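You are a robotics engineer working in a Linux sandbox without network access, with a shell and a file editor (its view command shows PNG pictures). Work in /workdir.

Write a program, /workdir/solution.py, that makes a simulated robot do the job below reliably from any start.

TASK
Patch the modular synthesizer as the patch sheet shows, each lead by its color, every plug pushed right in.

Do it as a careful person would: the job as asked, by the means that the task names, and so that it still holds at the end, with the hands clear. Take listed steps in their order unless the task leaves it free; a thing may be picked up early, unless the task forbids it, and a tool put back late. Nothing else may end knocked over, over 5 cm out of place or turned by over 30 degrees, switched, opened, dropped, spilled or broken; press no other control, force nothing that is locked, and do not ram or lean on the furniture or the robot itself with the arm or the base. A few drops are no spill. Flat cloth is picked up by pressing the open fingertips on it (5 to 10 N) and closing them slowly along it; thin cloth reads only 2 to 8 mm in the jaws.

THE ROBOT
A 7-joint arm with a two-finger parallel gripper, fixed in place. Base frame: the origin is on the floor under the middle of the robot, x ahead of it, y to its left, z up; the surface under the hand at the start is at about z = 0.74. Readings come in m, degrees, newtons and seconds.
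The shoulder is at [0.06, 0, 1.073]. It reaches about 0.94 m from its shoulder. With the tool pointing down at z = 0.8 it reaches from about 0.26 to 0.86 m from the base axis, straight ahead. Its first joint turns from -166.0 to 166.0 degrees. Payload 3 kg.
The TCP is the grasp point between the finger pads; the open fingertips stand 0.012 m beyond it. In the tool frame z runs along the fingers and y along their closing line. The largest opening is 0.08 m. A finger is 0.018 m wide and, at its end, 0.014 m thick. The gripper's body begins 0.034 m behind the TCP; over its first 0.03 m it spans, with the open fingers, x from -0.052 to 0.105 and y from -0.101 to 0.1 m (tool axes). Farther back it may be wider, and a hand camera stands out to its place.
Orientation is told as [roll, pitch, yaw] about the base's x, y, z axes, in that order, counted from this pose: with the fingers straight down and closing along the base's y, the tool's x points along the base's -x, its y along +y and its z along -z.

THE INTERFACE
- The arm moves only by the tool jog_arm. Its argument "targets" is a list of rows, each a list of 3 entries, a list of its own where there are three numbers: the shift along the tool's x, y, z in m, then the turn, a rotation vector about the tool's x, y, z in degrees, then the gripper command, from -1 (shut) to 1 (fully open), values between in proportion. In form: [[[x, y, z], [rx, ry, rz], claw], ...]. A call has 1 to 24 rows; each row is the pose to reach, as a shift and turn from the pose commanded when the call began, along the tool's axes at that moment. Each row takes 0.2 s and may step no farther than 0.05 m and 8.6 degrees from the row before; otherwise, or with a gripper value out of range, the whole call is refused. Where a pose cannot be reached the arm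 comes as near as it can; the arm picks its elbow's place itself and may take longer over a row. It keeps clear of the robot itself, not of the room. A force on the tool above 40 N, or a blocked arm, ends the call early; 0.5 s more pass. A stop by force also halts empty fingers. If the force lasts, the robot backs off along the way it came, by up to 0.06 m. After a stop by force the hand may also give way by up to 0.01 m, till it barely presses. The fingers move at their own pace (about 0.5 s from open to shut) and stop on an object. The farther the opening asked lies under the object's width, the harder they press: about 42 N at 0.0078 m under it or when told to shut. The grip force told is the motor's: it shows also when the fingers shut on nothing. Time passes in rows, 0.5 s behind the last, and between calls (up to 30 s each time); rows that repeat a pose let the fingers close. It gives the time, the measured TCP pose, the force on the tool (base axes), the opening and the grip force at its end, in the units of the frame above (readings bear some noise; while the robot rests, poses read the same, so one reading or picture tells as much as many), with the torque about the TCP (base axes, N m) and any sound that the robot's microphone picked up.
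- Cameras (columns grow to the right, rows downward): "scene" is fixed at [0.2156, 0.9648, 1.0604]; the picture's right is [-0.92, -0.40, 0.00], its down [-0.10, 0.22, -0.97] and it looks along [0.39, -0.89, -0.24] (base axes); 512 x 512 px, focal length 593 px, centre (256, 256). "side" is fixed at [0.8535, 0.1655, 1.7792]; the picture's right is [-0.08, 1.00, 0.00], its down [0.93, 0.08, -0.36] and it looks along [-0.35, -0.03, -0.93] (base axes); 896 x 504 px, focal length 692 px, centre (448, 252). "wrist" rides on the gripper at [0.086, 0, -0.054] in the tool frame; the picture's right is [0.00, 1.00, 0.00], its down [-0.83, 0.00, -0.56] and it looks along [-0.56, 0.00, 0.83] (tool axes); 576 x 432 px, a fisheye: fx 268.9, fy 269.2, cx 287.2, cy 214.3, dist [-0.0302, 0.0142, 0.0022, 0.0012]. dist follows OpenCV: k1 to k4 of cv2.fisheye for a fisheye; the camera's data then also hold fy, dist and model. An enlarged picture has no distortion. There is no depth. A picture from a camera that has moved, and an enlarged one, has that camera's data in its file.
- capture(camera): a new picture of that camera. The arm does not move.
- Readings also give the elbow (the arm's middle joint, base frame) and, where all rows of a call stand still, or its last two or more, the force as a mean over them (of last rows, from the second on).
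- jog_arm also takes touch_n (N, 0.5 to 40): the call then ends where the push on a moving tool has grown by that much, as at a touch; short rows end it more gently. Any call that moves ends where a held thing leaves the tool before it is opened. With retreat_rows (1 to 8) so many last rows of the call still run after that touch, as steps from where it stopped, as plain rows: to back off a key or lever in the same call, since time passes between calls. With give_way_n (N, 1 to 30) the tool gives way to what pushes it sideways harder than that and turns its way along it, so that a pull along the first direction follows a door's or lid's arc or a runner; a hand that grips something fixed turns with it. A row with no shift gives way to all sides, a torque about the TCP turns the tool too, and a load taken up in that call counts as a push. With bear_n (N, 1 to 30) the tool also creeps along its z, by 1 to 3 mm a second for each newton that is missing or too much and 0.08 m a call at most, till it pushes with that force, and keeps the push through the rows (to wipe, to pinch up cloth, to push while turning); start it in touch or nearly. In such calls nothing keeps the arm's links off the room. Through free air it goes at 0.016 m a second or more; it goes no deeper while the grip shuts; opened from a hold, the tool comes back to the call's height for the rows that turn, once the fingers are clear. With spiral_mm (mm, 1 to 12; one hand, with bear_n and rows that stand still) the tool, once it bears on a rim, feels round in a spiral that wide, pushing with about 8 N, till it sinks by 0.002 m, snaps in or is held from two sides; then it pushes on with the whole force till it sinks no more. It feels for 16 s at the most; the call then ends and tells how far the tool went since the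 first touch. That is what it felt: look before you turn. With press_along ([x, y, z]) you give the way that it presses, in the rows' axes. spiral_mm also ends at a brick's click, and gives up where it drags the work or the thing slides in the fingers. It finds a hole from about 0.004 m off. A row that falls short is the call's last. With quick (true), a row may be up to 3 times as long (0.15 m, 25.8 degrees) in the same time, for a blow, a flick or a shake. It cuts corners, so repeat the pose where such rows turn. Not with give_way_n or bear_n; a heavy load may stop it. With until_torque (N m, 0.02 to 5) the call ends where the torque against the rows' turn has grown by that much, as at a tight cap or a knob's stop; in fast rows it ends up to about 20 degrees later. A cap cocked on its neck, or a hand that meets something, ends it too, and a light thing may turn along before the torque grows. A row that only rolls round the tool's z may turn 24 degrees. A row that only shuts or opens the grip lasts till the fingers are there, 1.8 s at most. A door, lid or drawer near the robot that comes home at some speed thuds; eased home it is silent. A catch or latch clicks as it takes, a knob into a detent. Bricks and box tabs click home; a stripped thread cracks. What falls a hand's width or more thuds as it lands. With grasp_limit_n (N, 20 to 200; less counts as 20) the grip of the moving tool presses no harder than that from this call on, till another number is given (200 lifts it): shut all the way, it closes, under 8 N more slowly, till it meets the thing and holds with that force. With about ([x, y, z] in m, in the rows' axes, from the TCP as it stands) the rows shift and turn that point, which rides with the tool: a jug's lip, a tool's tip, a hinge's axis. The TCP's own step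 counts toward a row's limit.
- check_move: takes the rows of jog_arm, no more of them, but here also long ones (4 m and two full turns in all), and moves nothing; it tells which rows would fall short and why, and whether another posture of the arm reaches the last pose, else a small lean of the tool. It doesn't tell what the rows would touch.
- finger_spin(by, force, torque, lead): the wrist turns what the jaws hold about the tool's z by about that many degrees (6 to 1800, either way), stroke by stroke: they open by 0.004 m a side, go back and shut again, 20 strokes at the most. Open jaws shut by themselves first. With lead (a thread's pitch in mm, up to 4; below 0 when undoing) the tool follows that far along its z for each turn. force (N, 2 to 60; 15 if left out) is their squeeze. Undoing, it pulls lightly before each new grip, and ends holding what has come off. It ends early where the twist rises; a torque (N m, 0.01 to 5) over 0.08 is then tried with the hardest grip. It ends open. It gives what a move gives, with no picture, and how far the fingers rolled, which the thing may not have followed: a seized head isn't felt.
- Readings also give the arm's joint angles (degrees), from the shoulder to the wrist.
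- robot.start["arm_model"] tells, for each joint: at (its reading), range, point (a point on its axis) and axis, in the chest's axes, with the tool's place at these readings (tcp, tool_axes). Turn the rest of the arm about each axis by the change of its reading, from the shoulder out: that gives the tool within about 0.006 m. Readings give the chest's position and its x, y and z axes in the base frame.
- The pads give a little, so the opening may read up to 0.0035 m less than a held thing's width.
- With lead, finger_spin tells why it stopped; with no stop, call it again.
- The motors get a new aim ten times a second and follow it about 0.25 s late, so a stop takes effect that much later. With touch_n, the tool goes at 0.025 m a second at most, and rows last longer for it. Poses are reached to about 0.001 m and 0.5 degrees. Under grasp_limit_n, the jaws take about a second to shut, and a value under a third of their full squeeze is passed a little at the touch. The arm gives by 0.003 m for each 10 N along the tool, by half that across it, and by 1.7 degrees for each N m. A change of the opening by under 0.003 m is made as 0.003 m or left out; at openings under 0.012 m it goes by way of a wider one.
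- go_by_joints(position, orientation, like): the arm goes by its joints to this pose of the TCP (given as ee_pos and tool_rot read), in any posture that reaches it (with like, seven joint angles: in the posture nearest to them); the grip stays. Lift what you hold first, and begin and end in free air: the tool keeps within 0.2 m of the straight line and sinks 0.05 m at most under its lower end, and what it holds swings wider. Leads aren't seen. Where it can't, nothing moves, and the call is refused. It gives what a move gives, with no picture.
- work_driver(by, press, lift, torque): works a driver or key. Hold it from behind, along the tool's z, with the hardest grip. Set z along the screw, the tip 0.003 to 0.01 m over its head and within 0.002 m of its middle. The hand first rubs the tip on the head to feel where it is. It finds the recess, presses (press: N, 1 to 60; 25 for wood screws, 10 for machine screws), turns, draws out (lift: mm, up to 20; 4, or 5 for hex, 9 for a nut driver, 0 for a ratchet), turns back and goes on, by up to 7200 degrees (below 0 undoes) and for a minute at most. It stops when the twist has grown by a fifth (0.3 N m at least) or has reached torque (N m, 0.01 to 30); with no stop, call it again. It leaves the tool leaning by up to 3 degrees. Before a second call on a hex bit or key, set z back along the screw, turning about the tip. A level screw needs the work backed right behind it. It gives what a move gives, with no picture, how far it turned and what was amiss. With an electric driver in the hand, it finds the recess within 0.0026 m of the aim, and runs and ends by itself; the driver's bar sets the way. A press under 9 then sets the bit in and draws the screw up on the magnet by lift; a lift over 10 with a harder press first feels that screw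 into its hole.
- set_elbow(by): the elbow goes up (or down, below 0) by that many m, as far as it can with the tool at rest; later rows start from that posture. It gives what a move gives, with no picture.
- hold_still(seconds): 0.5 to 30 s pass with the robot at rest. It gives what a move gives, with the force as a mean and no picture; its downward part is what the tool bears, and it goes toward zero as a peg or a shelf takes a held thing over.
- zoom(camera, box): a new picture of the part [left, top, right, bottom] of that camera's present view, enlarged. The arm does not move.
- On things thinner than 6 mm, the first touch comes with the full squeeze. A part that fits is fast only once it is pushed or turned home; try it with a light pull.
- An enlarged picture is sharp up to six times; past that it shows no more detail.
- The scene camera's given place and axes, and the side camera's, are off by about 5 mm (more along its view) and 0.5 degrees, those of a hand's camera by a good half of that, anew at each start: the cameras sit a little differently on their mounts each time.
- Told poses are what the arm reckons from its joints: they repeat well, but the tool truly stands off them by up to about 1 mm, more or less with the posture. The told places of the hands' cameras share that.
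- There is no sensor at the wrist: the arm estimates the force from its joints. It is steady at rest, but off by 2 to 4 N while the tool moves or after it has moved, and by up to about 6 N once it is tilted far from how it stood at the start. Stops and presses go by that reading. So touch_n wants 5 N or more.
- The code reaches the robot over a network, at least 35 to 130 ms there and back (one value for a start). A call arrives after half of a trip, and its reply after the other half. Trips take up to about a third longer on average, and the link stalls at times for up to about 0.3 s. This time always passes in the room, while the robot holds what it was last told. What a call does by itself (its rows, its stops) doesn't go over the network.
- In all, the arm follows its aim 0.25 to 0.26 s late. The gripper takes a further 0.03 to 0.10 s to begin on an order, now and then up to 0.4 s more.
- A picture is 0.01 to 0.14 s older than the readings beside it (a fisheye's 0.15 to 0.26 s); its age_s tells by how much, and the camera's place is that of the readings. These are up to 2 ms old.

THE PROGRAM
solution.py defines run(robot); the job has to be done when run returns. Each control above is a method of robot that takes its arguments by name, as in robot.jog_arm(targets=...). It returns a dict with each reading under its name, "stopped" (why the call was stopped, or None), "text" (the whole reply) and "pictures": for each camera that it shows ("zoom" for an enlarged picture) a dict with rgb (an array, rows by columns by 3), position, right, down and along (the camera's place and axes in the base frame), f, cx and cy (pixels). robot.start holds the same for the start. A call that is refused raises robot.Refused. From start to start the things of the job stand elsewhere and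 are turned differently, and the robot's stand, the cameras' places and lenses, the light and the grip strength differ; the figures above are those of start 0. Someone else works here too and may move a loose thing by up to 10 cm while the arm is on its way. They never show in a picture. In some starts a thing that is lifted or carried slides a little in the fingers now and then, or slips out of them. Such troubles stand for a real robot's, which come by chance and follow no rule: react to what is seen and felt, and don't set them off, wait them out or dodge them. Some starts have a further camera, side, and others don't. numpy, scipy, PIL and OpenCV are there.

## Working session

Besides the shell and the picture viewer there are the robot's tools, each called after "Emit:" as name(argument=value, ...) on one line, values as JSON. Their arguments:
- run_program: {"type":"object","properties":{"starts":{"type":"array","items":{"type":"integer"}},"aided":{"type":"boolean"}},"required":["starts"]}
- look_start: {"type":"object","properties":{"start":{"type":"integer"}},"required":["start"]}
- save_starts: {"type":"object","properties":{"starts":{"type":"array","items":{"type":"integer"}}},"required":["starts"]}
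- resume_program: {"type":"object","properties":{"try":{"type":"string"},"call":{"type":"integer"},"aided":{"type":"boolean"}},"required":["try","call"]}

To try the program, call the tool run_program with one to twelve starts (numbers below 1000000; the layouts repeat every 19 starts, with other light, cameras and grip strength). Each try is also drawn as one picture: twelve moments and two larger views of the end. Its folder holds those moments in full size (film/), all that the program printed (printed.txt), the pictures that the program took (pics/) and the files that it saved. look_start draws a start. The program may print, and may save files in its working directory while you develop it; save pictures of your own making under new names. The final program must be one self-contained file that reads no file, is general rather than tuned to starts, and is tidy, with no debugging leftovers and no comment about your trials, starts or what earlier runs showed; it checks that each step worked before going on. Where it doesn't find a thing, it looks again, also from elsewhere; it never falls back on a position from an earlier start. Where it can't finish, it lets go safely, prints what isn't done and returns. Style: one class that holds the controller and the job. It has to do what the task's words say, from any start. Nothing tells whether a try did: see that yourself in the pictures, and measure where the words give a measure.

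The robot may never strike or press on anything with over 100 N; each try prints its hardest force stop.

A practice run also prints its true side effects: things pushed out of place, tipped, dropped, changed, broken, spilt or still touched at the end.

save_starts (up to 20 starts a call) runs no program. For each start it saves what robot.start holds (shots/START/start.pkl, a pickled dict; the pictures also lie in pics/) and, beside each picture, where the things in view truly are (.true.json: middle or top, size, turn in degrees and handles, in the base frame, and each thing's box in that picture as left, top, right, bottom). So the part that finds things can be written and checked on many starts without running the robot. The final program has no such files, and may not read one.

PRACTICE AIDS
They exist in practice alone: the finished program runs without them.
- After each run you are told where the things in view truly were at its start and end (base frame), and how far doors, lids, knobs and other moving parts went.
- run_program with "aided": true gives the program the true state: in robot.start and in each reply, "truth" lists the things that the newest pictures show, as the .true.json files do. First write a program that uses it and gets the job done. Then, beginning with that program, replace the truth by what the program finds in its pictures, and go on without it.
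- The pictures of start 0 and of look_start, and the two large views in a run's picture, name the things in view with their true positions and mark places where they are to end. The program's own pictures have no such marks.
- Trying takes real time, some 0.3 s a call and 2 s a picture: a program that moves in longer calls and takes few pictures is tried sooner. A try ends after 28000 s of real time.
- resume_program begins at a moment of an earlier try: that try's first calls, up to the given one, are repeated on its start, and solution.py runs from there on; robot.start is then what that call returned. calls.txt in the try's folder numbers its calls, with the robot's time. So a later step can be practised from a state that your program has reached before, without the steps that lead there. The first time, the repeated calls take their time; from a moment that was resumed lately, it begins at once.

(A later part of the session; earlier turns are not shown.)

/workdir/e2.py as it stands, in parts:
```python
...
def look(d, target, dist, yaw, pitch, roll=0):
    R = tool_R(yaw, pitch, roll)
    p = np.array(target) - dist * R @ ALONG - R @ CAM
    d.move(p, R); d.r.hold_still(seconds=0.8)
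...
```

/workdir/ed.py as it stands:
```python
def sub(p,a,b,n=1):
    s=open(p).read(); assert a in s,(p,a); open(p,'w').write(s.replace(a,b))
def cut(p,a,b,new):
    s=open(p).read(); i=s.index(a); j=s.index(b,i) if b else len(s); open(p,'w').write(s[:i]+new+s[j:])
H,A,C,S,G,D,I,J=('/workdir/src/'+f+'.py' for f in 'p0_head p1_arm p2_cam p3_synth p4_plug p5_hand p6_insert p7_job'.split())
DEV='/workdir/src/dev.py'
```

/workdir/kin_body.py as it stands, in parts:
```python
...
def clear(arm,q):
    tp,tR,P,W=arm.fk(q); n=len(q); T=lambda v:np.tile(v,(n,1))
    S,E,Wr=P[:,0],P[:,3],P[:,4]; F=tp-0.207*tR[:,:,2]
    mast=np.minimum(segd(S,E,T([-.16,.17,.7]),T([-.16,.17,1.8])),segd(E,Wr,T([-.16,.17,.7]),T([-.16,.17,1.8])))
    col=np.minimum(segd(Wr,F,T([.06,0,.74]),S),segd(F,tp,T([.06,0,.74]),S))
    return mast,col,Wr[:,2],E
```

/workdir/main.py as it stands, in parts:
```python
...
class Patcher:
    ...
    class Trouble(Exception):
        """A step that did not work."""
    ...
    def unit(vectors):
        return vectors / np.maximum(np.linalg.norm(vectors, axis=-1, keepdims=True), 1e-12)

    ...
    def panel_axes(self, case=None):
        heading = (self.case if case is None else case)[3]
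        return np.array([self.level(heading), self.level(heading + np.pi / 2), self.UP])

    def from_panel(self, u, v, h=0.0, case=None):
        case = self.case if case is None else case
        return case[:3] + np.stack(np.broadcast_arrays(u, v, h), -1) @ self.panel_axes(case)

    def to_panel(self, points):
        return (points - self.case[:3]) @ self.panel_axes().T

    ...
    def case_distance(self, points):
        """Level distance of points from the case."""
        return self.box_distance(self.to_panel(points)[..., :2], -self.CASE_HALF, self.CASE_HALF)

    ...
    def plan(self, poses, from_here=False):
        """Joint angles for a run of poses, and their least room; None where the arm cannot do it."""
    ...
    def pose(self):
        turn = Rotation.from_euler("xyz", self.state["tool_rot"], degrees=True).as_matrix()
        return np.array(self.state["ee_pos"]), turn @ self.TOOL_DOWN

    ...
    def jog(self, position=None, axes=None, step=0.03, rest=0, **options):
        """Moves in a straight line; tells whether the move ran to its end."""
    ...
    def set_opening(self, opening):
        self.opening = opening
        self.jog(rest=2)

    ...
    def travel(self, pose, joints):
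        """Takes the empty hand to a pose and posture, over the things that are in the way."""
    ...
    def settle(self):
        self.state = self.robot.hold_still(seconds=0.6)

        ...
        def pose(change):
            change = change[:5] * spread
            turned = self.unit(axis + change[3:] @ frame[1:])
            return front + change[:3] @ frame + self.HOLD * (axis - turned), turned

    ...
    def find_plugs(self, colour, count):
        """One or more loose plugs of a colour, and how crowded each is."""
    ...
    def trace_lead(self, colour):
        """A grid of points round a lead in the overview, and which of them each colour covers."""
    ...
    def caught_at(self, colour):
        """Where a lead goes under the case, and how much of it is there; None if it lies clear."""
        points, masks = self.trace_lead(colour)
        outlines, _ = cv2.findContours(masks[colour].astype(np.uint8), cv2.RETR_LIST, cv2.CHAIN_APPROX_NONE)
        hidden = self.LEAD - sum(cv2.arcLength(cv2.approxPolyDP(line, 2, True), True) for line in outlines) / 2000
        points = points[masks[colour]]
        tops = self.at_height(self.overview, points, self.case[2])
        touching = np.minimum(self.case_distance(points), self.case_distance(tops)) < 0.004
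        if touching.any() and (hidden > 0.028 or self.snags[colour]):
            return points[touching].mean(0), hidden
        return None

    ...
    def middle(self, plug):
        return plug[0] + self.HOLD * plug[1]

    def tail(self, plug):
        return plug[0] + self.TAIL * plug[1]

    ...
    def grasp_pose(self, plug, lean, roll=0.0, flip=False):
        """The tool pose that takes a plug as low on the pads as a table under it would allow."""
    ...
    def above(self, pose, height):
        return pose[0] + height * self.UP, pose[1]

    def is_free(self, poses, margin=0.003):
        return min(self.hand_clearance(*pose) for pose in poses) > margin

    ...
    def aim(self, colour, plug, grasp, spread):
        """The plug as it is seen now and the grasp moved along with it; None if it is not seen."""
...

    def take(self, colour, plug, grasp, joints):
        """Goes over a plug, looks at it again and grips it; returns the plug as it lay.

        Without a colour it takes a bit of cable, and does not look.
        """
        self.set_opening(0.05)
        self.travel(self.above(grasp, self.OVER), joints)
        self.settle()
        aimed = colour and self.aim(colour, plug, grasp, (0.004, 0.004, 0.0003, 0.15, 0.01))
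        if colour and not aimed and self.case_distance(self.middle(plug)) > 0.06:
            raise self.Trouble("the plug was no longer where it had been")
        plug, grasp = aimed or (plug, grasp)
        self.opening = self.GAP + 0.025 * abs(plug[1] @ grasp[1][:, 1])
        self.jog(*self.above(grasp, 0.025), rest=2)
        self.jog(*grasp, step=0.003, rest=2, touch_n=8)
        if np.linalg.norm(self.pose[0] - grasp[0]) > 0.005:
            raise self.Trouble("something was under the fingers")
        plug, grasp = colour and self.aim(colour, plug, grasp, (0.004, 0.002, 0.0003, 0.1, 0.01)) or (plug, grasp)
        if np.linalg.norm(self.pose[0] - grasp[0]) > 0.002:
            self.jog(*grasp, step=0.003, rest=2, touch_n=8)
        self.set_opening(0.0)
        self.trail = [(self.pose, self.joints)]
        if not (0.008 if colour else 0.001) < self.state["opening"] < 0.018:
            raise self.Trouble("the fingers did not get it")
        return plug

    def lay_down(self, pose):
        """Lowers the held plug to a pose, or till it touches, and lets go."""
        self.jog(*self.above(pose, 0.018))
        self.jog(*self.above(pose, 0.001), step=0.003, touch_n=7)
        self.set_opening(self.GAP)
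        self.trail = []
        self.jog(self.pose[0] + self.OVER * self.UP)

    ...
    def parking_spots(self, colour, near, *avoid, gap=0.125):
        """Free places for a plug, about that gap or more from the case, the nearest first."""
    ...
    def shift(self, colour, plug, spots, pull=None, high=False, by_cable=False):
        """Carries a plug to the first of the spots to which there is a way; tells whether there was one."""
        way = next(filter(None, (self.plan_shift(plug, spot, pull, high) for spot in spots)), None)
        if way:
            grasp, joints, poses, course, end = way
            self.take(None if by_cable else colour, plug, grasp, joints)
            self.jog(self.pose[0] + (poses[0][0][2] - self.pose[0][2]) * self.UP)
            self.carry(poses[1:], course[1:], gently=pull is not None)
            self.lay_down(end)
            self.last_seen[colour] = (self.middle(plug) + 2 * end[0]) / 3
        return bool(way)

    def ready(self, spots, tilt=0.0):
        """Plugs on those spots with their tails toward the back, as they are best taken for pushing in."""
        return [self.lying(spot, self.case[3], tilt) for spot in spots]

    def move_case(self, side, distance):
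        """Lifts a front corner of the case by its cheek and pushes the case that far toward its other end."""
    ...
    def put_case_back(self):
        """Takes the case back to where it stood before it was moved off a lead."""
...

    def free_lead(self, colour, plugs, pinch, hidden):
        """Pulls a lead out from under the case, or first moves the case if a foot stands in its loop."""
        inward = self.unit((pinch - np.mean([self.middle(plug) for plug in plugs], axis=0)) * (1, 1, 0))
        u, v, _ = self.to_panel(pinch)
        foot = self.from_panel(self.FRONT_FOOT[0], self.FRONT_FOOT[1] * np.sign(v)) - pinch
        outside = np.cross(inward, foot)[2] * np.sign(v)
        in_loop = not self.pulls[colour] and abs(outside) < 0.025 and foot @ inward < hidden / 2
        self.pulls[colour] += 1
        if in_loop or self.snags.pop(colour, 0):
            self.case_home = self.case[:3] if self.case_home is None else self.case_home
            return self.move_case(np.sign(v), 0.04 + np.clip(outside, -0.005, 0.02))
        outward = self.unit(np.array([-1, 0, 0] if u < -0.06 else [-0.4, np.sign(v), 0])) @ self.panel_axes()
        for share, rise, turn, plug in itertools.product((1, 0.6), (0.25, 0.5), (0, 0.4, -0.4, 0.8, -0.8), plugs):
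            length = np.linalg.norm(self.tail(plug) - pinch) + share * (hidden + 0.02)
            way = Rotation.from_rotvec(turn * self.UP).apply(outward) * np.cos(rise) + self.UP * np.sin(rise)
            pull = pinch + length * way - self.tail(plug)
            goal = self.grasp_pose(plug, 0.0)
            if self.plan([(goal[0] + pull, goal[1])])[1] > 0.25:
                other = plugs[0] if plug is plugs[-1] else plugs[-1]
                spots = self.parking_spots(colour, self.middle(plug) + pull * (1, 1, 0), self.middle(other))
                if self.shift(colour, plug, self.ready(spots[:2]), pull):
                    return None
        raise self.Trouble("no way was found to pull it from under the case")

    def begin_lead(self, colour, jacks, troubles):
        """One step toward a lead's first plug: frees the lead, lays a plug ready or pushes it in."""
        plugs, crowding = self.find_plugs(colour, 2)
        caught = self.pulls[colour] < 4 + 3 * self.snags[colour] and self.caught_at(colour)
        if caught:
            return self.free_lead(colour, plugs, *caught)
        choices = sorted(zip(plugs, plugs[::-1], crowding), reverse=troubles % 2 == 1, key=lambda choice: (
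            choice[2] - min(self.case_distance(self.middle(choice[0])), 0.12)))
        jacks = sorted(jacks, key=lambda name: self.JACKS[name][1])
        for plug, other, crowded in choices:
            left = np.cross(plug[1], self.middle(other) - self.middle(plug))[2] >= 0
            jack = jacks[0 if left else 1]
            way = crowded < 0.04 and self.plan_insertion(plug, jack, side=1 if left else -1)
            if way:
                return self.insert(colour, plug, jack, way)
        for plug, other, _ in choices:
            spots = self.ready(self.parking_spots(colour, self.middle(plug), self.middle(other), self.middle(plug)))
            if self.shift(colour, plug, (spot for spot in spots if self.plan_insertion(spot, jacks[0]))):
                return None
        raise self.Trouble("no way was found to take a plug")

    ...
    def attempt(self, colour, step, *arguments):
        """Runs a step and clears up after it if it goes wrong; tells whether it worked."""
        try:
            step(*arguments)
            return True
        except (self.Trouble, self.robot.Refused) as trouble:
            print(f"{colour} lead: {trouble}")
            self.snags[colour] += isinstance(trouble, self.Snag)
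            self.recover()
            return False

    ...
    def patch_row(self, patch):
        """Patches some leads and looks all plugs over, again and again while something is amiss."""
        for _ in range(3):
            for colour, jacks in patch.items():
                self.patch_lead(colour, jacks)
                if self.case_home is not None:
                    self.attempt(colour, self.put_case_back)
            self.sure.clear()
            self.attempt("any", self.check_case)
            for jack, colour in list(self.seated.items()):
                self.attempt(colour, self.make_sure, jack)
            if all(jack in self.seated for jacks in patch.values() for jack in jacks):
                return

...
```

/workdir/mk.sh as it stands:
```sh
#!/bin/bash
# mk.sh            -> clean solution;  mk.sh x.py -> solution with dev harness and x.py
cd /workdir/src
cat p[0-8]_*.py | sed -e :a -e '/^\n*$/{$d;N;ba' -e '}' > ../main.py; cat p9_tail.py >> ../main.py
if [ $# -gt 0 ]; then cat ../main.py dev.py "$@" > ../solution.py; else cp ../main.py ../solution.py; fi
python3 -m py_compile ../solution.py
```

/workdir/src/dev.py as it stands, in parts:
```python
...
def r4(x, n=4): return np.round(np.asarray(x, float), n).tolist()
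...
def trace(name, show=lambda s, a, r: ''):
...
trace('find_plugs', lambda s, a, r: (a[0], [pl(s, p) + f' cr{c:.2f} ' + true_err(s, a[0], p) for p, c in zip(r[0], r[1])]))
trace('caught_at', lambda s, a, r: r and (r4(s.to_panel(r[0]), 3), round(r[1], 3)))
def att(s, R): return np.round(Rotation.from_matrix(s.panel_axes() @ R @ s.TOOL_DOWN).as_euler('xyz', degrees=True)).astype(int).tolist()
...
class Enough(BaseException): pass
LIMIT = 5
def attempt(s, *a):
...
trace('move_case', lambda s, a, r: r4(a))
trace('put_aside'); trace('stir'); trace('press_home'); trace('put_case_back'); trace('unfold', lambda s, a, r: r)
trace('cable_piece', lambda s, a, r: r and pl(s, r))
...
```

View /workdir/view/lay.png

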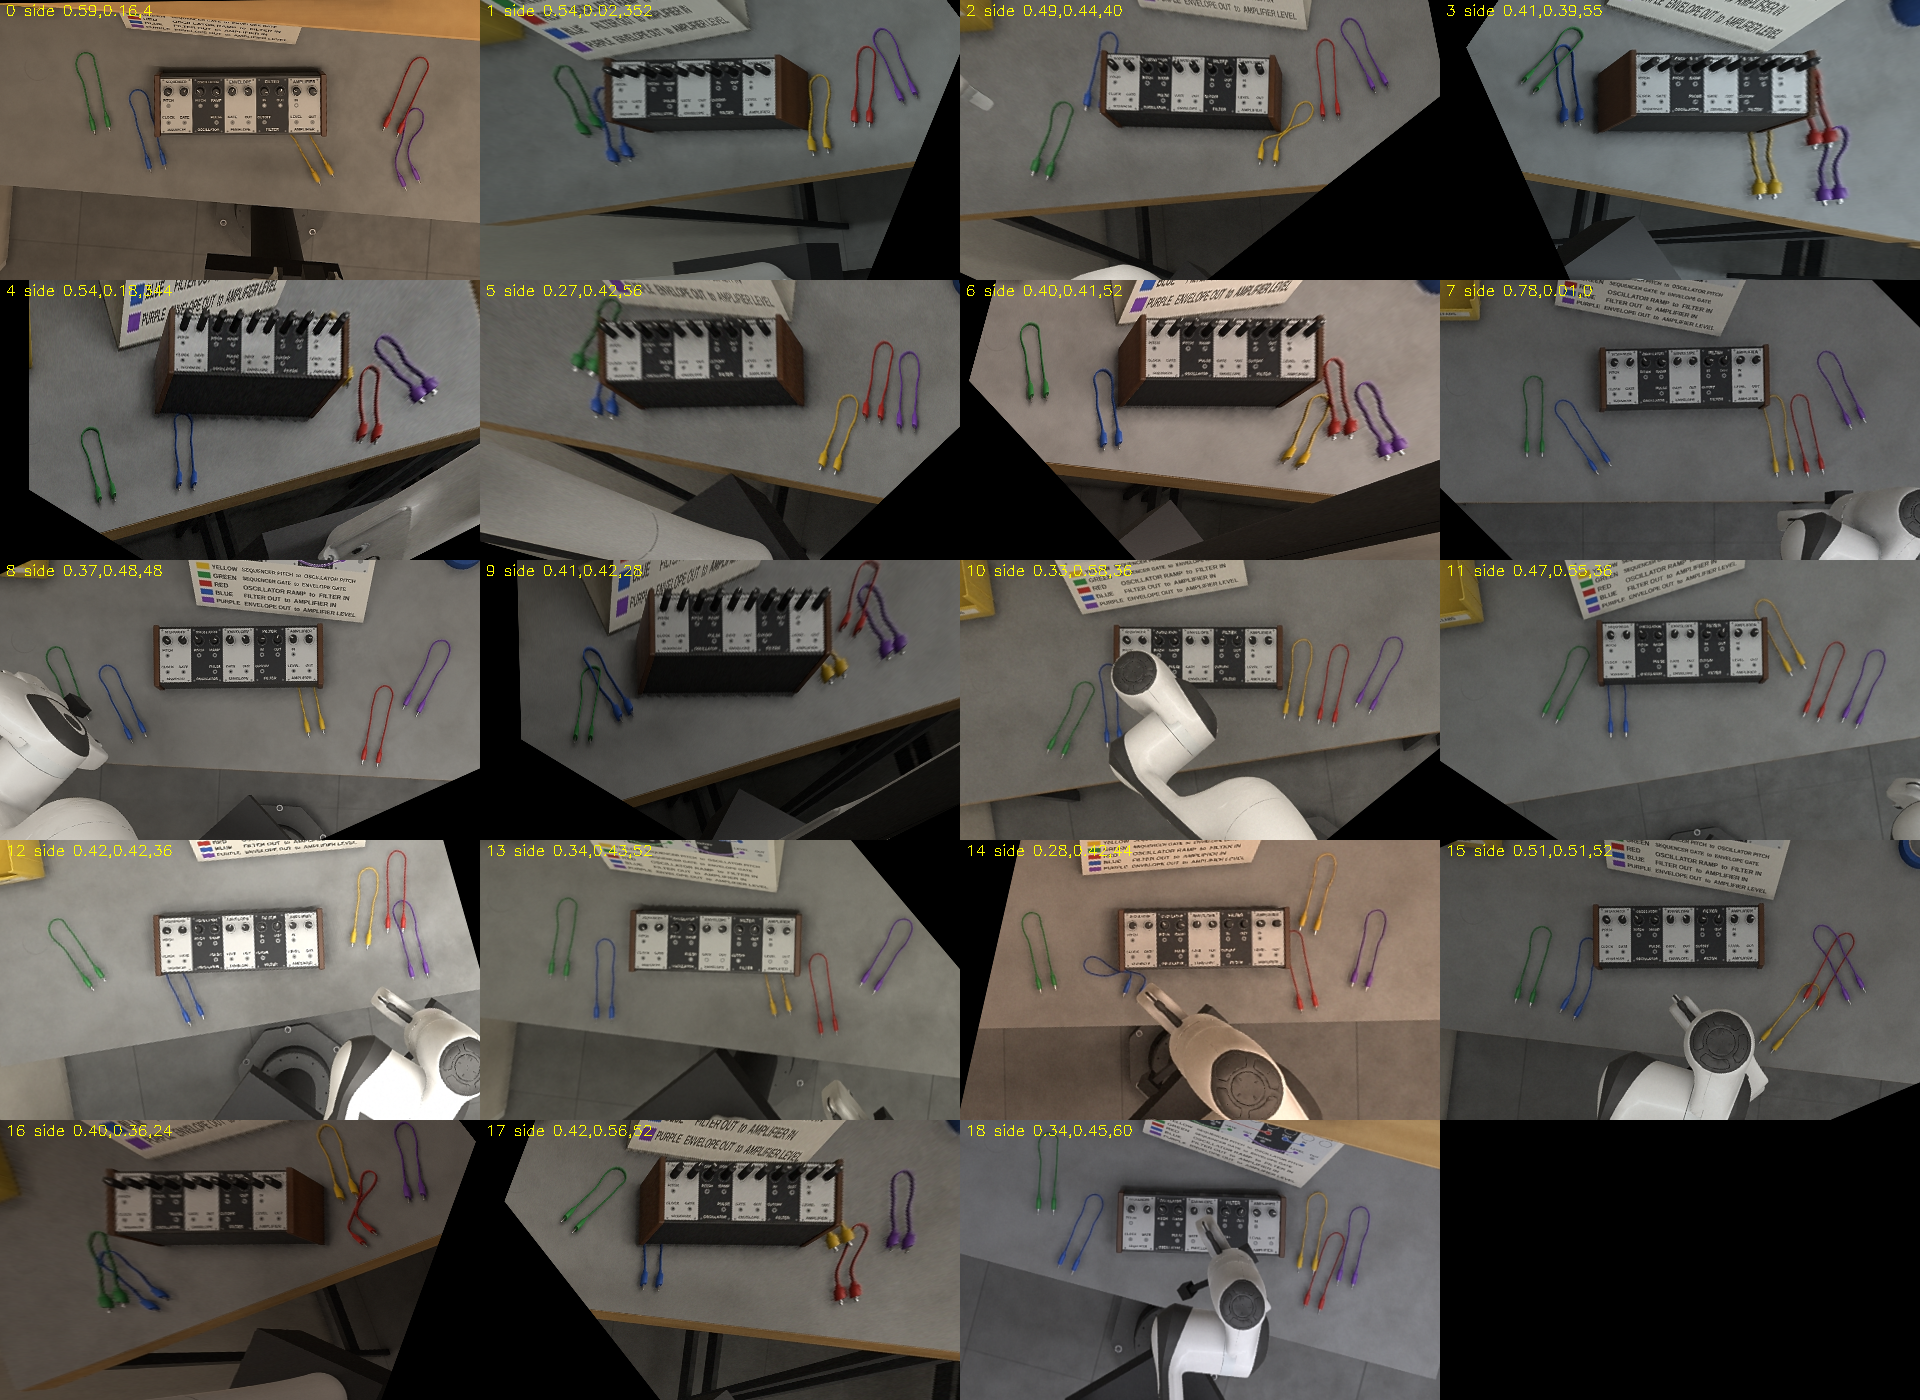

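```bash
cd /workdir; rm -rf src_bak3; cp -r src src_bak3; cat > e9.py <<'E'
from ed import *
cut(J, '    def free_lead(', '        choices = sorted(', '''    def free_lead(self, colour, plugs, entries, hidden):
        """Pulls a lead out from under the case, or moves the case off it where a foot or a cheek holds it."""
        pinch = entries.mean(0)
        inward = self.unit((pinch - np.mean([self.middle(plug) for plug in plugs], axis=0)) * (1, 1, 0))
        u, v, _ = self.to_panel(pinch)
        side = np.sign(v)
        foot = self.from_panel(self.FRONT_FOOT[0], self.FRONT_FOOT[1] * side) - pinch
        in_loop = not self.pulls[colour] and abs(np.cross(inward, foot)[2]) < 0.025 and foot @ inward < hidden / 2
        depth = self.CASE_HALF[1] - min(side * self.to_panel(np.r_[entries, entries + inward * hidden / 2])[:, 1])
        self.pulls[colour] += 1
        if in_loop or (self.snags.pop(colour, 0) or self.case_home is not None) and depth < 0.07:
            self.case_home = self.case[:3] if self.case_home is None else self.case_home
            return self.move_case(side, np.clip(depth + 0.006, 0.025, 0.08))
        outward = -inward if u < -0.06 else self.unit(np.array([-0.4, side, 0])) @ self.panel_axes()
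        away = -np.sign(np.cross(outward, foot)[2])
        for share, rise, turn, plug in itertools.product((1, 0.6, 0.35), (0.25, 0.5), (0.2, 0, 0.5, 0.8), plugs):
            length = np.linalg.norm(self.tail(plug) - pinch) + share * (hidden + 0.02)
            way = Rotation.from_rotvec(away * turn * self.UP).apply(outward) * np.cos(rise) + self.UP * np.sin(rise)
            pull = pinch + length * way - self.tail(plug)
            goal = self.grasp_pose(plug, 0.0)
            if self.plan([(goal[0] + pull, goal[1])])[1] > 0.25:
                other = plugs[0] if plug is plugs[-1] else plugs[-1]
                spots = self.parking_spots(colour, self.middle(plug) + pull * (1, 1, 0), self.middle(other))
                if self.shift(colour, plug, self.ready(spots[:2]), pull):
                    return None
        raise self.Trouble("no way was found to pull it from under the case")

    def restore_case(self, colour, plugs):
        """Drags a freed lead off the case's own place or, once it is off, puts the case back there."""
        points, masks = self.trace_lead(colour)
        back_home = self.case_home - self.case[:3]
        side = np.sign(self.to_panel(self.case_home)[1])
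        if (self.case_distance(points[masks[colour]] - back_home) < 0.005).any():
            outer = max(side * self.to_panel(self.middle(plug))[1] for plug in plugs)
            spots = self.parking_spots(colour, self.from_panel(-0.19, side * (outer - 0.33), -self.CASE_HEIGHT))
            plug = min(plugs, key=lambda plug: np.linalg.norm(self.middle(plug) - spots[0]))
            if np.linalg.norm(self.middle(plug) - spots[0]) > 0.08 and self.shift(colour, plug, self.ready(spots)):
                return
        self.put_case_back()

    def begin_lead(self, colour, jacks, troubles):
        """One step toward a lead's first plug: frees the lead, lays a plug ready or pushes it in."""
        plugs, crowding = self.find_plugs(colour, 2)
        caught = self.pulls[colour] < 5 + 3 * self.snags[colour] and self.caught_at(colour)
        if caught:
            return self.free_lead(colour, plugs, *caught)
        if self.case_home is not None:
            return self.restore_case(colour, plugs)
''')
sub(G, 'return points[touching].mean(0), hidden', 'return points[touching], hidden')
sub(G, '"""Where a lead goes under the case, and how much of it is there; None if it lies clear."""',
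       '"""The points at which a lead goes under the case, and how much of it is there; None if it lies clear."""')
sub(DEV, "r4(s.to_panel(r[0]), 3)", "r4(s.to_panel(r[0].mean(0)), 3), r4(np.sort(s.to_panel(r[0])[:, 1])[[0, -1]], 3)")
cut(D, '    def take(', '    def lay_down(', '''    def reach_down(self, plug, grasp, anywhere):
        """Lowers the open fingers round a plug, feeling for a free place; tells whether that is its barrel.

        With anywhere, its pin or the cable behind it will do as well.
        """
        places = [(0.0, self.GAP), (0.0, 0.017)]
        if anywhere and abs(plug[1][2]) < 0.2:
            places += [(-0.028, 0.012), (0.03, 0.014)]
        for along, opening in places:
            goal = (grasp[0] + along * plug[1] * (1, 1, 0), grasp[1])
            if along and not self.is_free([goal]):
                continue
            self.opening = opening + 0.025 * abs(plug[1] @ grasp[1][:, 1])
            self.jog(*self.above(goal, 0.025), rest=2)
            self.jog(*goal, step=0.003, rest=2, touch_n=8)
            if np.linalg.norm(self.pose[0] - goal[0]) < 0.005:
                return not along
            self.jog(self.pose[0] + 0.018 * self.UP)
        raise self.Trouble("something was under the fingers")

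    def take(self, colour, plug, grasp, joints, anywhere=False):
        """Goes over a plug, looks at it again and grips it; returns the plug as it lay.

        Without a colour it takes a bit of cable, and does not look.
        """
        self.set_opening(0.05)
        self.travel(self.above(grasp, self.OVER), joints)
        self.settle()
        aimed = colour and self.aim(colour, plug, grasp, (0.004, 0.004, 0.0003, 0.15, 0.01))
        if colour and not aimed and self.case_distance(self.middle(plug)) > 0.06:
            raise self.Trouble("the plug was no longer where it had been")
        plug, grasp = aimed or (plug, grasp)
        by_barrel = self.reach_down(plug, grasp, anywhere) and colour
        if by_barrel:
            plug, grasp = self.aim(colour, plug, grasp, (0.004, 0.002, 0.0003, 0.1, 0.01)) or (plug, grasp)
            if np.linalg.norm(self.pose[0] - grasp[0]) > 0.002:
                self.jog(*grasp, step=0.003, rest=2, touch_n=8)
        self.set_opening(0.0)
        self.trail = [(self.pose, self.joints)]
        if not (0.008 if by_barrel else 0.001) < self.state["opening"] < 0.018:
            raise self.Trouble("the fingers did not get it")
        return plug

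''')
sub(D, "self.take(None if by_cable else colour, plug, grasp, joints)", "self.take(None if by_cable else colour, plug, grasp, joints, anywhere=not by_cable)")
sub(J, '''            print(f"{colour} lead: {trouble}")''', '''            print(f"{colour} lead: {trouble}" if colour else trouble)''')
sub(J, 'self.attempt("any", self.check_case)', 'self.attempt(None, self.check_case)')
sub(DEV, "trace('put_aside');", "trace('reach_down', lambda s, a, r: (r, round(s.opening, 3))); trace('put_aside');")
sub(DEV, "LIMIT = 5", "LIMIT = 8")
E
python3 e9.py; sed -i 's/\\|^sight_hole\\|/\\|^sight_hole.*\\])\\|^reach_down (True, 0.023)\\|/' lg.sh; cat lg.sh; ./mk.sh x0.py; cat src/x0.py
```

```text
#!/bin/bash
# lg.sh run_start  -> short log
grep -v '^   \[' runs/$1/log.txt | grep -v '^fit_panel\|^plan_ins\|^fit_either\|^caught_at None\|^read_sheet\|_lead ==\|^plan_shift.*False) \|^sight_hole.*\])\|^reach_down (True, 0.023)\|^feel_for (True\|^push True\|^stands_in.* -\?[01]\.' | tr -d "'(),"  | sed 's/ err\[[^]]*\] T[-0-9]*//g' | cut -c1-${2:-150}
```

Emit:
run_program(starts=[11,17,13,12,0,15], aided=true)

```text
start 11: the program ran to its end; ended at 1126 s after 858 calls; force stops 0; side effects: none; picture: runs/027_start11/film.png
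truly, at the start (base frame, m): yellow patch lead middle [0.674, 0.4, 0.743]; yellow patch plug middle [0.61, 0.313, 0.746], turned -27.0 degrees; yellow patch plug middle [0.644, 0.296, 0.746], turned -27.0 degrees; green patch lead middle [0.282, 0.741, 0.743]; green patch plug middle [0.174, 0.741, 0.746], turned -80.0 degrees; green patch plug middle [0.181, 0.703, 0.746], turned -80.0 degrees; red patch lead middle [0.664, 0.225, 0.743]; red patch plug middle [0.556, 0.215, 0.746], turned -75.0 degrees; red patch plug middle [0.566, 0.179, 0.746], turned -75.0 degrees; blue patch lead middle [0.325, 0.633, 0.743]; blue patch plug middle [0.229, 0.582, 0.746], turned -52.0 degrees; blue patch plug middle [0.253, 0.552, 0.746], turned -52.0 degrees; purple patch lead middle [0.71, 0.133, 0.743]; purple patch plug middle [0.602, 0.128, 0.746], turned -77.0 degrees; purple patch plug middle [0.61, 0.091, 0.746], turned -77.0 degrees
truly, at the end (base frame, m): yellow patch lead middle [0.467, 0.679, 0.83]; yellow patch plug middle [0.393, 0.68, 0.798], turned -147.0 degrees; yellow patch plug middle [0.44, 0.62, 0.799], turned -53.0 degrees; green patch lead middle [0.47, 0.607, 0.855]; green patch plug middle [0.385, 0.625, 0.798], turned -153.0 degrees; green patch plug middle [0.455, 0.535, 0.798], turned -51.0 degrees; red patch lead middle [0.532, 0.586, 0.825]; red patch plug middle [0.463, 0.59, 0.798], turned -51.0 degrees; red patch plug middle [0.533, 0.5, 0.798], turned 83.0 degrees; blue patch lead middle [0.62, 0.492, 0.835]; blue patch plug middle [0.557, 0.47, 0.798], turned -135.0 degrees; blue patch plug middle [0.58, 0.44, 0.798], turned -54.0 degrees; purple patch lead middle [0.557, 0.503, 0.847]; purple patch plug middle [0.478, 0.506, 0.798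], turned -51.0 degrees; purple patch plug middle [0.548, 0.416, 0.798], turned -2.0 degrees; modular synthesizer middle [0.498, 0.545, 0.77], turned -52.0 degrees
All leads are patched.

start 17: the program ran to its end; ended at 1317 s after 933 calls; force stops 0; side effects: none; picture: runs/027_start17/film.png
truly, at the start (base frame, m): yellow patch lead middle [0.631, 0.44, 0.743]; yellow patch plug middle [0.583, 0.343, 0.746], turned -16.0 degrees; yellow patch plug middle [0.62, 0.333, 0.746], turned -16.0 degrees; green patch lead middle [0.225, 0.797, 0.743]; green patch plug middle [0.117, 0.802, 0.746], turned -83.0 degrees; green patch plug middle [0.122, 0.764, 0.746], turned -83.0 degrees; red patch lead middle [0.609, 0.293, 0.743]; red patch plug middle [0.518, 0.231, 0.746], turned -28.0 degrees; red patch plug middle [0.551, 0.214, 0.746], turned -28.0 degrees; blue patch lead middle [0.251, 0.624, 0.743]; blue patch plug middle [0.165, 0.559, 0.746], turned -43.0 degrees; blue patch plug middle [0.192, 0.533, 0.746], turned -43.0 degrees; purple patch lead middle [0.787, 0.319, 0.743]; purple patch plug middle [0.699, 0.256, 0.746], turned -44.0 degrees; purple patch plug middle [0.727, 0.229, 0.746], turned -44.0 degrees; modular synthesizer middle [0.414, 0.563, 0.77], turned -39.0 degrees
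truly, at the end (base frame, m): yellow patch lead middle [0.356, 0.7, 0.834]; yellow patch plug middle [0.35, 0.634, 0.798], turned -33.0 degrees; yellow patch plug middle [0.29, 0.681, 0.798], turned 60.0 degrees; green patch lead middle [0.378, 0.628, 0.86]; green patch plug middle [0.385, 0.556, 0.798], turned -27.0 degrees; green patch plug middle [0.295, 0.626, 0.798], turned 94.0 degrees; red patch lead middle [0.468, 0.599, 0.842]; red patch plug middle [0.38, 0.61, 0.798], turned -36.0 degrees; red patch plug middle [0.469, 0.54, 0.798], turned -35.0 degrees; blue patch lead middle [0.543, 0.564, 0.839]; blue patch plug middle [0.499, 0.516, 0.798], turned -50.0 degrees; blue patch plug middle [0.529, 0.493, 0.798], turned -39.0 degrees; purple patch lead middle [0.493, 0.548, 0.847]; purple patch plug middle [0.415, 0.532, 0.798], turned -38.0 degrees; purple patch plug middle [0.504, 0.461, 0.798], turned 12.0 degrees; modular synthesizer middle [0.425, 0.575, 0.77], turned -38.0 degrees
All leads are patched.

start 13: the program ran to its end; ended at 1113 s after 768 calls; force stops 0; side effects: none; picture: runs/027_start13/film.png
truly, at the start (base frame, m): yellow patch lead middle [0.406, 0.302, 0.743]; yellow patch plug middle [0.345, 0.213, 0.746], turned -24.0 degrees; yellow patch plug middle [0.38, 0.198, 0.746], turned -24.0 degrees; green patch lead middle [0.057, 0.693, 0.743]; green patch plug middle [-0.031, 0.631, 0.746], turned -45.0 degrees; green patch plug middle [-0.005, 0.604, 0.746], turned -45.0 degrees; red patch lead middle [0.475, 0.189, 0.743]; red patch plug middle [0.408, 0.104, 0.746], turned -29.0 degrees; red patch plug middle [0.441, 0.086, 0.746], turned -29.0 degrees; blue patch lead middle [0.071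, 0.548, 0.743]; blue patch plug middle [-0.01, 0.476, 0.746], turned -38.0 degrees; blue patch plug middle [0.02, 0.452, 0.746], turned -38.0 degrees; purple patch lead middle [0.677, 0.155, 0.743]; purple patch plug middle [0.571, 0.134, 0.746], turned -69.0 degrees; purple patch plug middle [0.584, 0.099, 0.746], turned -69.0 degrees
truly, at the end (base frame, m): yellow patch lead middle [0.366, 0.215, 0.752]; yellow patch plug middle [0.303, 0.203, 0.749], turned -36.0 degrees; yellow patch plug middle [0.393, 0.072, 0.746], turned -21.0 degrees; green patch lead middle [0.057, 0.693, 0.743]; green patch plug middle [-0.031, 0.631, 0.746], turned -45.0 degrees; green patch plug middle [-0.005, 0.604, 0.746], turned -45.0 degrees; red patch lead middle [0.323, 0.385, 0.818]; red patch plug middle [0.275, 0.456, 0.798], turned 124.0 degrees; red patch plug middle [0.348, 0.368, 0.798], turned -50.0 degrees; blue patch lead middle [0.423, 0.371, 0.831]; blue patch plug middle [0.372, 0.339, 0.798], turned -49.0 degrees; blue patch plug middle [0.397, 0.31, 0.798], turned 61.0 degrees; purple patch lead middle [0.677, 0.155, 0.743]; purple patch plug middle [0.571, 0.134, 0.746], turned -69.0 degrees; purple patch plug middle [0.584, 0.099, 0.746], turned -69.0 degrees; modular synthesizer middle [0.311, 0.412, 0.77], turned -50.0 degrees
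yellow lead: no way was found to pull it from under the case
yellow lead: no way was found to pull it from under the case
yellow lead: the lead did not come along
yellow lead: the lead did not come along
yellow lead: the lead did not come along
yellow lead: no way was found to pull it from under the case
yellow lead: the lead did not come along
yellow lead: the lead did not come along

start 12: the program ran to its end; ended at 1151 s after 846 calls; force stops 0; side effects: none; picture: runs/027_start12/film.png
truly, at the start (base frame, m): yellow patch lead middle [0.692, 0.234, 0.743]; yellow patch plug middle [0.59, 0.201, 0.746], turned -62.0 degrees; yellow patch plug middle [0.607, 0.167, 0.746], turned -62.0 degrees; green patch lead middle [0.159, 0.773, 0.743]; green patch plug middle [0.108, 0.678, 0.746], turned -18.0 degrees; green patch plug middle [0.144, 0.666, 0.746], turned -18.0 degrees; red patch lead middle [0.768, 0.196, 0.743]; red patch plug middle [0.669, 0.152, 0.746], turned -55.0 degrees; red patch plug middle [0.692, 0.121, 0.746], turned -56.0 degrees; blue patch lead middle [0.251, 0.508, 0.743]; blue patch plug middle [0.183, 0.424, 0.746], turned -29.0 degrees; blue patch plug middle [0.216, 0.405, 0.746], turned -29.0 degrees; purple patch lead middle [0.687, 0.102, 0.743]; purple patch plug middle [0.604, 0.033, 0.746], turned -40.0 degrees; purple patch plug middle [0.633, 0.009, 0.746], turned -40.0 degrees
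truly, at the end (base frame, m): yellow patch lead middle [0.399, 0.568, 0.839]; yellow patch plug middle [0.325, 0.561, 0.798], turned -123.0 degrees; yellow patch plug middle [0.372, 0.501, 0.799], turned -53.0 degrees; green patch lead middle [0.402, 0.489, 0.854]; green patch plug middle [0.317, 0.506, 0.798], turned -155.0 degrees; green patch plug middle [0.387, 0.417, 0.798], turned -52.0 degrees; red patch lead middle [0.479, 0.462, 0.839]; red patch plug middle [0.395, 0.472, 0.798], turned -111.0 degrees; red patch plug middle [0.466, 0.382, 0.799], turned -41.0 degrees; blue patch lead middle [0.54, 0.387, 0.85]; blue patch plug middle [0.489, 0.352, 0.798], turned -73.0 degrees; blue patch plug middle [0.513, 0.322, 0.798], turned -56.0 degrees; purple patch lead middle [0.495, 0.364, 0.859]; purple patch plug middle [0.411, 0.387, 0.798], turned -140.0 degrees; purple patch plug middle [0.481, 0.297, 0.798], turned -52.0 degrees; modular synthesizer middle [0.43, 0.427, 0.77], turned -52.0 degrees
All leads are patched.

start 0: the program ran to its end; ended at 1487 s after 1139 calls; force stops 0; side effects: none; picture: runs/027_start0/film.png
truly, at the start (base frame, m): yellow patch lead middle [0.513, 0.003, 0.743]; yellow patch plug middle [0.415, -0.041, 0.746], turned -56.0 degrees; yellow patch plug middle [0.436, -0.072, 0.746], turned -56.0 degrees; green patch lead middle [0.605, 0.535, 0.743]; green patch plug middle [0.498, 0.52, 0.746], turned -72.0 degrees; green patch plug middle [0.51, 0.484, 0.746], turned -72.0 degrees; red patch lead middle [0.657, -0.258, 0.743]; red patch plug middle [0.563, -0.205, 0.746], turned -109.0 degrees; red patch plug middle [0.55, -0.24, 0.746], turned -109.0 degrees; blue patch lead middle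 [0.521, 0.394, 0.743]; blue patch plug middle [0.415, 0.375, 0.746], turned -70.0 degrees; blue patch plug middle [0.428, 0.34, 0.746], turned -70.0 degrees; purple patch lead middle [0.529, -0.263, 0.743]; purple patch plug middle [0.42, -0.254, 0.746], turned -60.0 degrees; purple patch plug middle [0.439, -0.287, 0.746], turned -60.0 degrees; modular synthesizer middle [0.587, 0.159, 0.77], turned -85.0 degrees
truly, at the end (base frame, m): yellow patch lead middle [0.552, 0.276, 0.799]; yellow patch plug middle [0.573, 0.258, 0.799], turned -77.0 degrees; yellow patch plug middle [0.497, 0.209, 0.748], turned -161.0 degrees; green patch lead middle [0.605, 0.535, 0.743]; green patch plug middle [0.498, 0.52, 0.746], turned -72.0 degrees; green patch plug middle [0.51, 0.484, 0.746], turned -72.0 degrees; red patch lead middle [0.635, 0.159, 0.848]; red patch plug middle [0.574, 0.22, 0.798], turned -89.0 degrees; red patch plug middle [0.575, 0.106, 0.799], turned -86.0 degrees; blue patch lead middle [0.583, 0.087, 0.817]; blue patch plug middle [0.575, 0.068, 0.798], turned -64.0 degrees; blue patch plug middle [0.576, 0.03, 0.798], turned 94.0 degrees; purple patch lead middle [0.529, -0.263, 0.743]; purple patch plug middle [0.42, -0.254, 0.746], turned -60.0 degrees; purple patch plug middle [0.439, -0.287, 0.746], turned -60.0 degrees; modular synthesizer middle [0.574, 0.163, 0.77], turned -89.0 degrees
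yellow lead: the lead did not come along
yellow lead: the lead did not come along
yellow lead: there was no clear way for the arm
yellow lead: the plug did not find its jack
red lead: the fingers did not get it
yellow lead: no loose plug was found
yellow lead: no loose plug was found
yellow lead: no loose plug was found

start 15: the program ran to its end; ended at 1416 s after 993 calls; force stops 2, the hardest at 40 N; side effects: none; picture: runs/027_start15/film.png
truly, at the start (base frame, m): yellow patch lead middle [0.633, 0.192, 0.743]; yellow patch plug middle [0.525, 0.189, 0.746], turned -78.0 degrees; yellow patch plug middle [0.533, 0.152, 0.746], turned -78.0 degrees; green patch lead middle [0.204, 0.699, 0.743]; green patch plug middle [0.107, 0.651, 0.746], turned -54.0 degrees; green patch plug middle [0.13, 0.621, 0.746], turned -54.0 degrees; red patch lead middle [0.778, 0.23, 0.744]; red patch plug middle [0.673, 0.206, 0.746], turned -66.0 degrees; red patch plug middle [0.687, 0.17, 0.746], turned -65.0 degrees; blue patch lead middle [0.277, 0.599, 0.743]; blue patch plug middle [0.182, 0.559, 0.746], turned -68.0 degrees; blue patch plug middle [0.196, 0.523, 0.746], turned -68.0 degrees; purple patch lead middle [0.788, 0.248, 0.745]; purple patch plug middle [0.746, 0.143, 0.746], turned -12.0 degrees; purple patch plug middle [0.792, 0.144, 0.746], turned -10.0 degrees; modular synthesizer middle [0.507, 0.508, 0.77], turned -38.0 degrees
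truly, at the end (base frame, m): yellow patch lead middle [0.426, 0.641, 0.827]; yellow patch plug middle [0.372, 0.613, 0.798], turned -34.0 degrees; yellow patch plug middle [0.432, 0.566, 0.798], turned 97.0 degrees; green patch lead middle [0.453, 0.575, 0.852]; green patch plug middle [0.377, 0.558, 0.798], turned -38.0 degrees; green patch plug middle [0.467, 0.488, 0.798], turned 35.0 degrees; red patch lead middle [0.548, 0.553, 0.838]; red patch plug middle [0.462, 0.543, 0.798], turned -100.0 degrees; red patch plug middle [0.552, 0.473, 0.798], turned -38.0 degrees; blue patch lead middle [0.614, 0.496, 0.826]; blue patch plug middle [0.582, 0.45, 0.798], turned -42.0 degrees; blue patch plug middle [0.612, 0.426, 0.798], turned -43.0 degrees; purple patch lead middle [0.57, 0.472, 0.855]; purple patch plug middle [0.497, 0.465, 0.798], turned 138.0 degrees; purple patch plug middle [0.588, 0.395, 0.802], turned 101.0 degrees; modular synthesizer middle [0.507, 0.508, 0.77], turned -38.0 degrees
purple lead: its plug was not seen to be right in AMPLIFIER LEVEL
purple lead: its plug was not seen to be right in AMPLIFIER LEVEL
Not done: purple plug in AMPLIFIER LEVEL
```

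```bash
cd /workdir; ./lg.sh 027_start13 170 | grep -v '^unfold' | grep -v 'red\|blue\|sight_tip' | head -60; echo; ./lg.sh 027_start0 170 | grep -v '^unfold' | head -70
```

```text
find_case [0.3438 0.4278 0.787 0.8831] 
find_plugs yellow [[-150 -175 -40] hd15 tl0 cr0.00 [-160 -138 -40] hd15 tl1 cr0.00] 
caught_at [-0.076 -0.137 -0.041] [-0.157 -0.114] 0.194 
plan_shift [-150 -175 -40] hd15 tl0 -> [-226 -158 -41] hd-0 tl0 [-0.13 0.02 0.05] True 
reach_down True np.float640.023 
take yellow [8 -17 13] [-150 -175 -41] hd15 tl0 
find_case [0.3191 0.4153 0.787 0.745] 
find_plugs yellow [[-131 -158 -40] hd23 tl-3 cr0.22 [-204 -204 -40] hd14 tl0 cr0.00] 
caught_at [-0.076 -0.138 -0.041] [-0.143 -0.134] 0.192 
begin_lead TROUBLE no way was found to pull it from under the case
find_plugs yellow [[-132 -158 -40] hd23 tl-3 cr0.21 [-204 -204 -40] hd14 tl0 cr0.00] 
caught_at [-0.076 -0.138 -0.041] [-0.142 -0.134] 0.171 
begin_lead TROUBLE no way was found to pull it from under the case
cable_piece [-165 -191 -41] hd47 tl0 
caught_at [-0.076 -0.138 -0.041] [-0.142 -0.134] 0.195 
stir  
find_plugs yellow [[-131 -158 -40] hd23 tl-3 cr0.20 [-204 -204 -40] hd14 tl0 cr0.00] 
caught_at [-0.076 -0.138 -0.041] [-0.143 -0.134] 0.137 
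plan_shift [-204 -204 -40] hd14 tl0 -> [-182 -63 -41] hd0 tl0 [-0.05 0.12 0.04] True 
reach_down True np.float640.023 
take yellow [0 40 14] [-203 -204 -41] hd14 tl0 
begin_lead TROUBLE the lead did not come along
find_plugs yellow [[-137 -136 -40] hd10 tl-1 cr0.00 [-212 -202 -38] hd40 tl6 cr0.05] 
caught_at [-0.076 -0.131 -0.041] [-0.135 -0.128] 0.13 
plan_shift [-137 -136 -40] hd10 tl-1 -> [-175 -249 -41] hd0 tl0 [-0.08 -0.04 0.03] True 
reach_down True np.float640.023 
take yellow [0 -17 10] [-137 -136 -41] hd10 tl0 
begin_lead TROUBLE the lead did not come along
cable_piece [-206 -125 -41] hd-18 tl0 
stir  
reach_down True np.float640.023 
plan_shift [-133 -150 -31] hd33 tl28 -> [-146 -55 -31] hd-0 tl27 high True 
reach_down True np.float640.023 
reach_down True np.float640.023 
reach_down True np.float640.023 
reach_down True np.float640.023 
find_plugs yellow [[-128 -143 -38] hd6 tl8 cr0.15 [-225 -128 -41] hd-12 tl18 cr0.13] 
caught_at [-0.076 -0.134 -0.041] [-0.14 -0.127] -0.094 
plan_shift [-225 -128 -41] hd-12 tl18 -> [-145 -306 -41] hd-0 tl0 [0.05 0.01 0.02] True 
reach_down True np.float640.023 
take yellow [0 45 -12] [-225 -127 -42] hd-12 tl18 
begin_lead TROUBLE the lead did not come along
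find_plugs yellow [[-128 -148 -38] hd12 tl7 cr0.16 [-216 -133 -39] hd-26 tl18 cr0.18] 
caught_at [-0.076 -0.147 -0.041] [-0.175 -0.128] -0.397 
begin_lead TROUBLE no way was found to pull it from under the case
cable_piece [-194 -142 -41] hd-9 tl0 
caught_at [-0.076 -0.146 -0.041] [-0.175 -0.127] 0.165 
stir  
find_plugs yellow [[-128 -148 -38] hd12 tl7 cr0.16 [-216 -133 -38] hd-26 tl18 cr0.16] 
plan_shift [-216 -133 -38] hd-26 tl18 -> [-145 -306 -41] hd-0 tl0 False True 
reach_down True np.float640.023 
take yellow [0 45 -26] [-215 -133 -39] hd-26 tl18 
find_plugs yellow [[-146 -306 -40] hd31 tl1 cr0.00 [-128 -148 -38] hd12 tl7 cr0.00] 
reach_down True np.float640.023 
take yellow [0 44 31] [-146 -306 -41] hd31 tl0 
begin_lead TROUBLE the lead did not come along
find_plugs yellow [[-128 -148 -39] hd12 tl7 cr0.00 [-149 -310 -40] hd29 tl0 cr0.00] 
caught_at [-0.076 -0.165 -0.041] [-0.2 -0.126] 0.141 
plan_shift [-128 -148 -39] hd12 tl7 -> [-144 -370 -41] hd-0 tl0 [-0.13 -0.13 0.04] True 
reach_down True np.float640.023 

find_case [0.5861 0.159 0.787 0.0838] 
find_plugs yellow [[-165 -216 -41] hd30 tl1 cr0.00 [-183 -183 -41] hd30 tl1 cr0.00] 
caught_at [-0.076 -0.138 -0.041] [-0.171 -0.113] 0.13 
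plan_shift [-165 -216 -41] hd30 tl1 -> [-213 -129 -41] hd0 tl0 [-0.11 0.06 0.05] True 
reach_down True np.float640.023 
take yellow [0 -18 30] [-165 -216 -41] hd30 tl0 
begin_lead TROUBLE the lead did not come along
find_plugs yellow [[-160 -196 -41] hd34 tl0 cr0.00 [-154 -240 -40] hd43 tl1 cr0.00] 
caught_at [-0.076 -0.145 -0.041] [-0.155 -0.135] 0.17 
plan_shift [-160 -196 -41] hd34 tl0 -> [-194 -196 -41] hd-0 tl0 [-0.11 -0.0 0.05] True 
reach_down True np.float640.023 
take yellow [0 -18 34] [-156 -193 -41] hd34 tl0 
find_plugs yellow [[-153 -249 -41] hd33 tl0 cr0.14 [-214 -209 -40] hd-19 tl4 cr0.00] 
caught_at [-0.076 -0.152 -0.041] [-0.162 -0.141] 0.047 
plan_shift [-153 -249 -41] hd33 tl0 -> [-187 -263 -41] hd0 tl0 [-0.09 0.02 0.04] True 
reach_down True np.float640.023 
take yellow [0 20 33] [-153 -249 -41] hd33 tl0 
begin_lead TROUBLE the lead did not come along
cable_piece [-209 -222 -41] hd4 tl0 
caught_at [-0.077 -0.14 -0.041] [-0.141 -0.139] 0.091 
stir  
find_plugs yellow [[-159 -252 -41] hd43 tl1 cr0.00 [-239 -223 -40] hd4 tl5 cr0.07] 
caught_at [-0.076 -0.148 -0.041] [-0.157 -0.139] 0.07 
plan_shift [-159 -252 -41] hd43 tl1 -> [-187 -263 -41] hd0 tl0 [-0.11 0.01 0.05] True 
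reach_down True np.float640.023 
take yellow [0 21 -137] [-160 -252 -41] hd43 tl0 
find_plugs yellow [[-170 -244 -36] hd138 tl16 cr0.00] 
take TROUBLE there was no clear way for the arm
begin_lead TROUBLE there was no clear way for the arm
find_plugs yellow [[-169 -244 -36] hd138 tl17 cr0.00] 
reach_down True np.float640.023 
take yellow [0 15 138] [-169 -244 -36] hd139 tl17 
sight_hole OSCILLATOR PITCH False 
sight_tip [-1.3 0.8 0.7] T 7 
put_aside  
begin_lead TROUBLE the plug did not find its jack
cable_piece [-167 26 -41] hd88 tl0 
plan_shift [-167 26 -41] hd88 tl0 -> [-188 121 -41] hd0 tl0 False True 
reach_down True np.float640.023 
take None [-8 0 88] [-167 26 -41] hd88 tl0  
stir  
find_plugs blue [[-138 182 -41] hd24 tl0 cr0.00 [-151 217 -41] hd19 tl0 cr0.00] 
reach_down True np.float640.023 
take blue [0 32 19] [-151 217 -41] hd19 tl0 
sight_tip [-1.2 -0.6 -0.7] T 1 
find_plugs blue [[-142 -63 -33] hd-12 tl26 cr0.11] 
plan_shift [-142 -63 -33] hd-12 tl26 -> [-143 -107 -31] hd0 tl27 high True 
reach_down True np.float640.023 
take blue [0 -26 -12] [-142 -64 -33] hd-11 tl26 
find_plugs blue [[-160 -114 -35] hd16 tl22 cr0.00] 
reach_down True np.float640.023 
take blue [0 23 16] [-161 -113 -35] hd16 tl22 
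sight_tip [0.3 -0.2 -0.3] T 3 
find_plugs red [[-10 -368 -41] hd-20 tl1 cr0.00 [-23 -404 -41] hd-20 tl0 cr0.10] 
reach_down True np.float640.023 
take red [0 44 -20] [-10 -369 -41] hd-20 tl0 
sight_tip [0.3 0.3 0.3] T 1 
find_plugs red [[-160 -47 -24] hd49 tl47 cr0.05] 
plan_shift [-160 -47 -24] hd49 tl47 -> [-135 54 -31] hd0 tl27 high True 
reach_down True np.float640.023 
take TROUBLE the fingers did not get it
finish_lead TROUBLE the fingers did not get it
find_plugs red [[-158 -44 -34] hd33 tl19 cr0.22] 
plan_shift [-158 -44 -34] hd33 tl19 -> [-135 54 -31] hd0 tl27 high True 
reach_down True np.float640.023 
take red [0 1 33] [-158 -44 -34] hd33 tl20 
find_plugs red [[-135 51 -32] hd-19 tl28 cr0.00] 
reach_down True np.float640.023 
take red [0 10 -19] [-135 51 -32] hd-19 tl28 
sight_tip [-0.8 0.7 -2.2] T 0 
```

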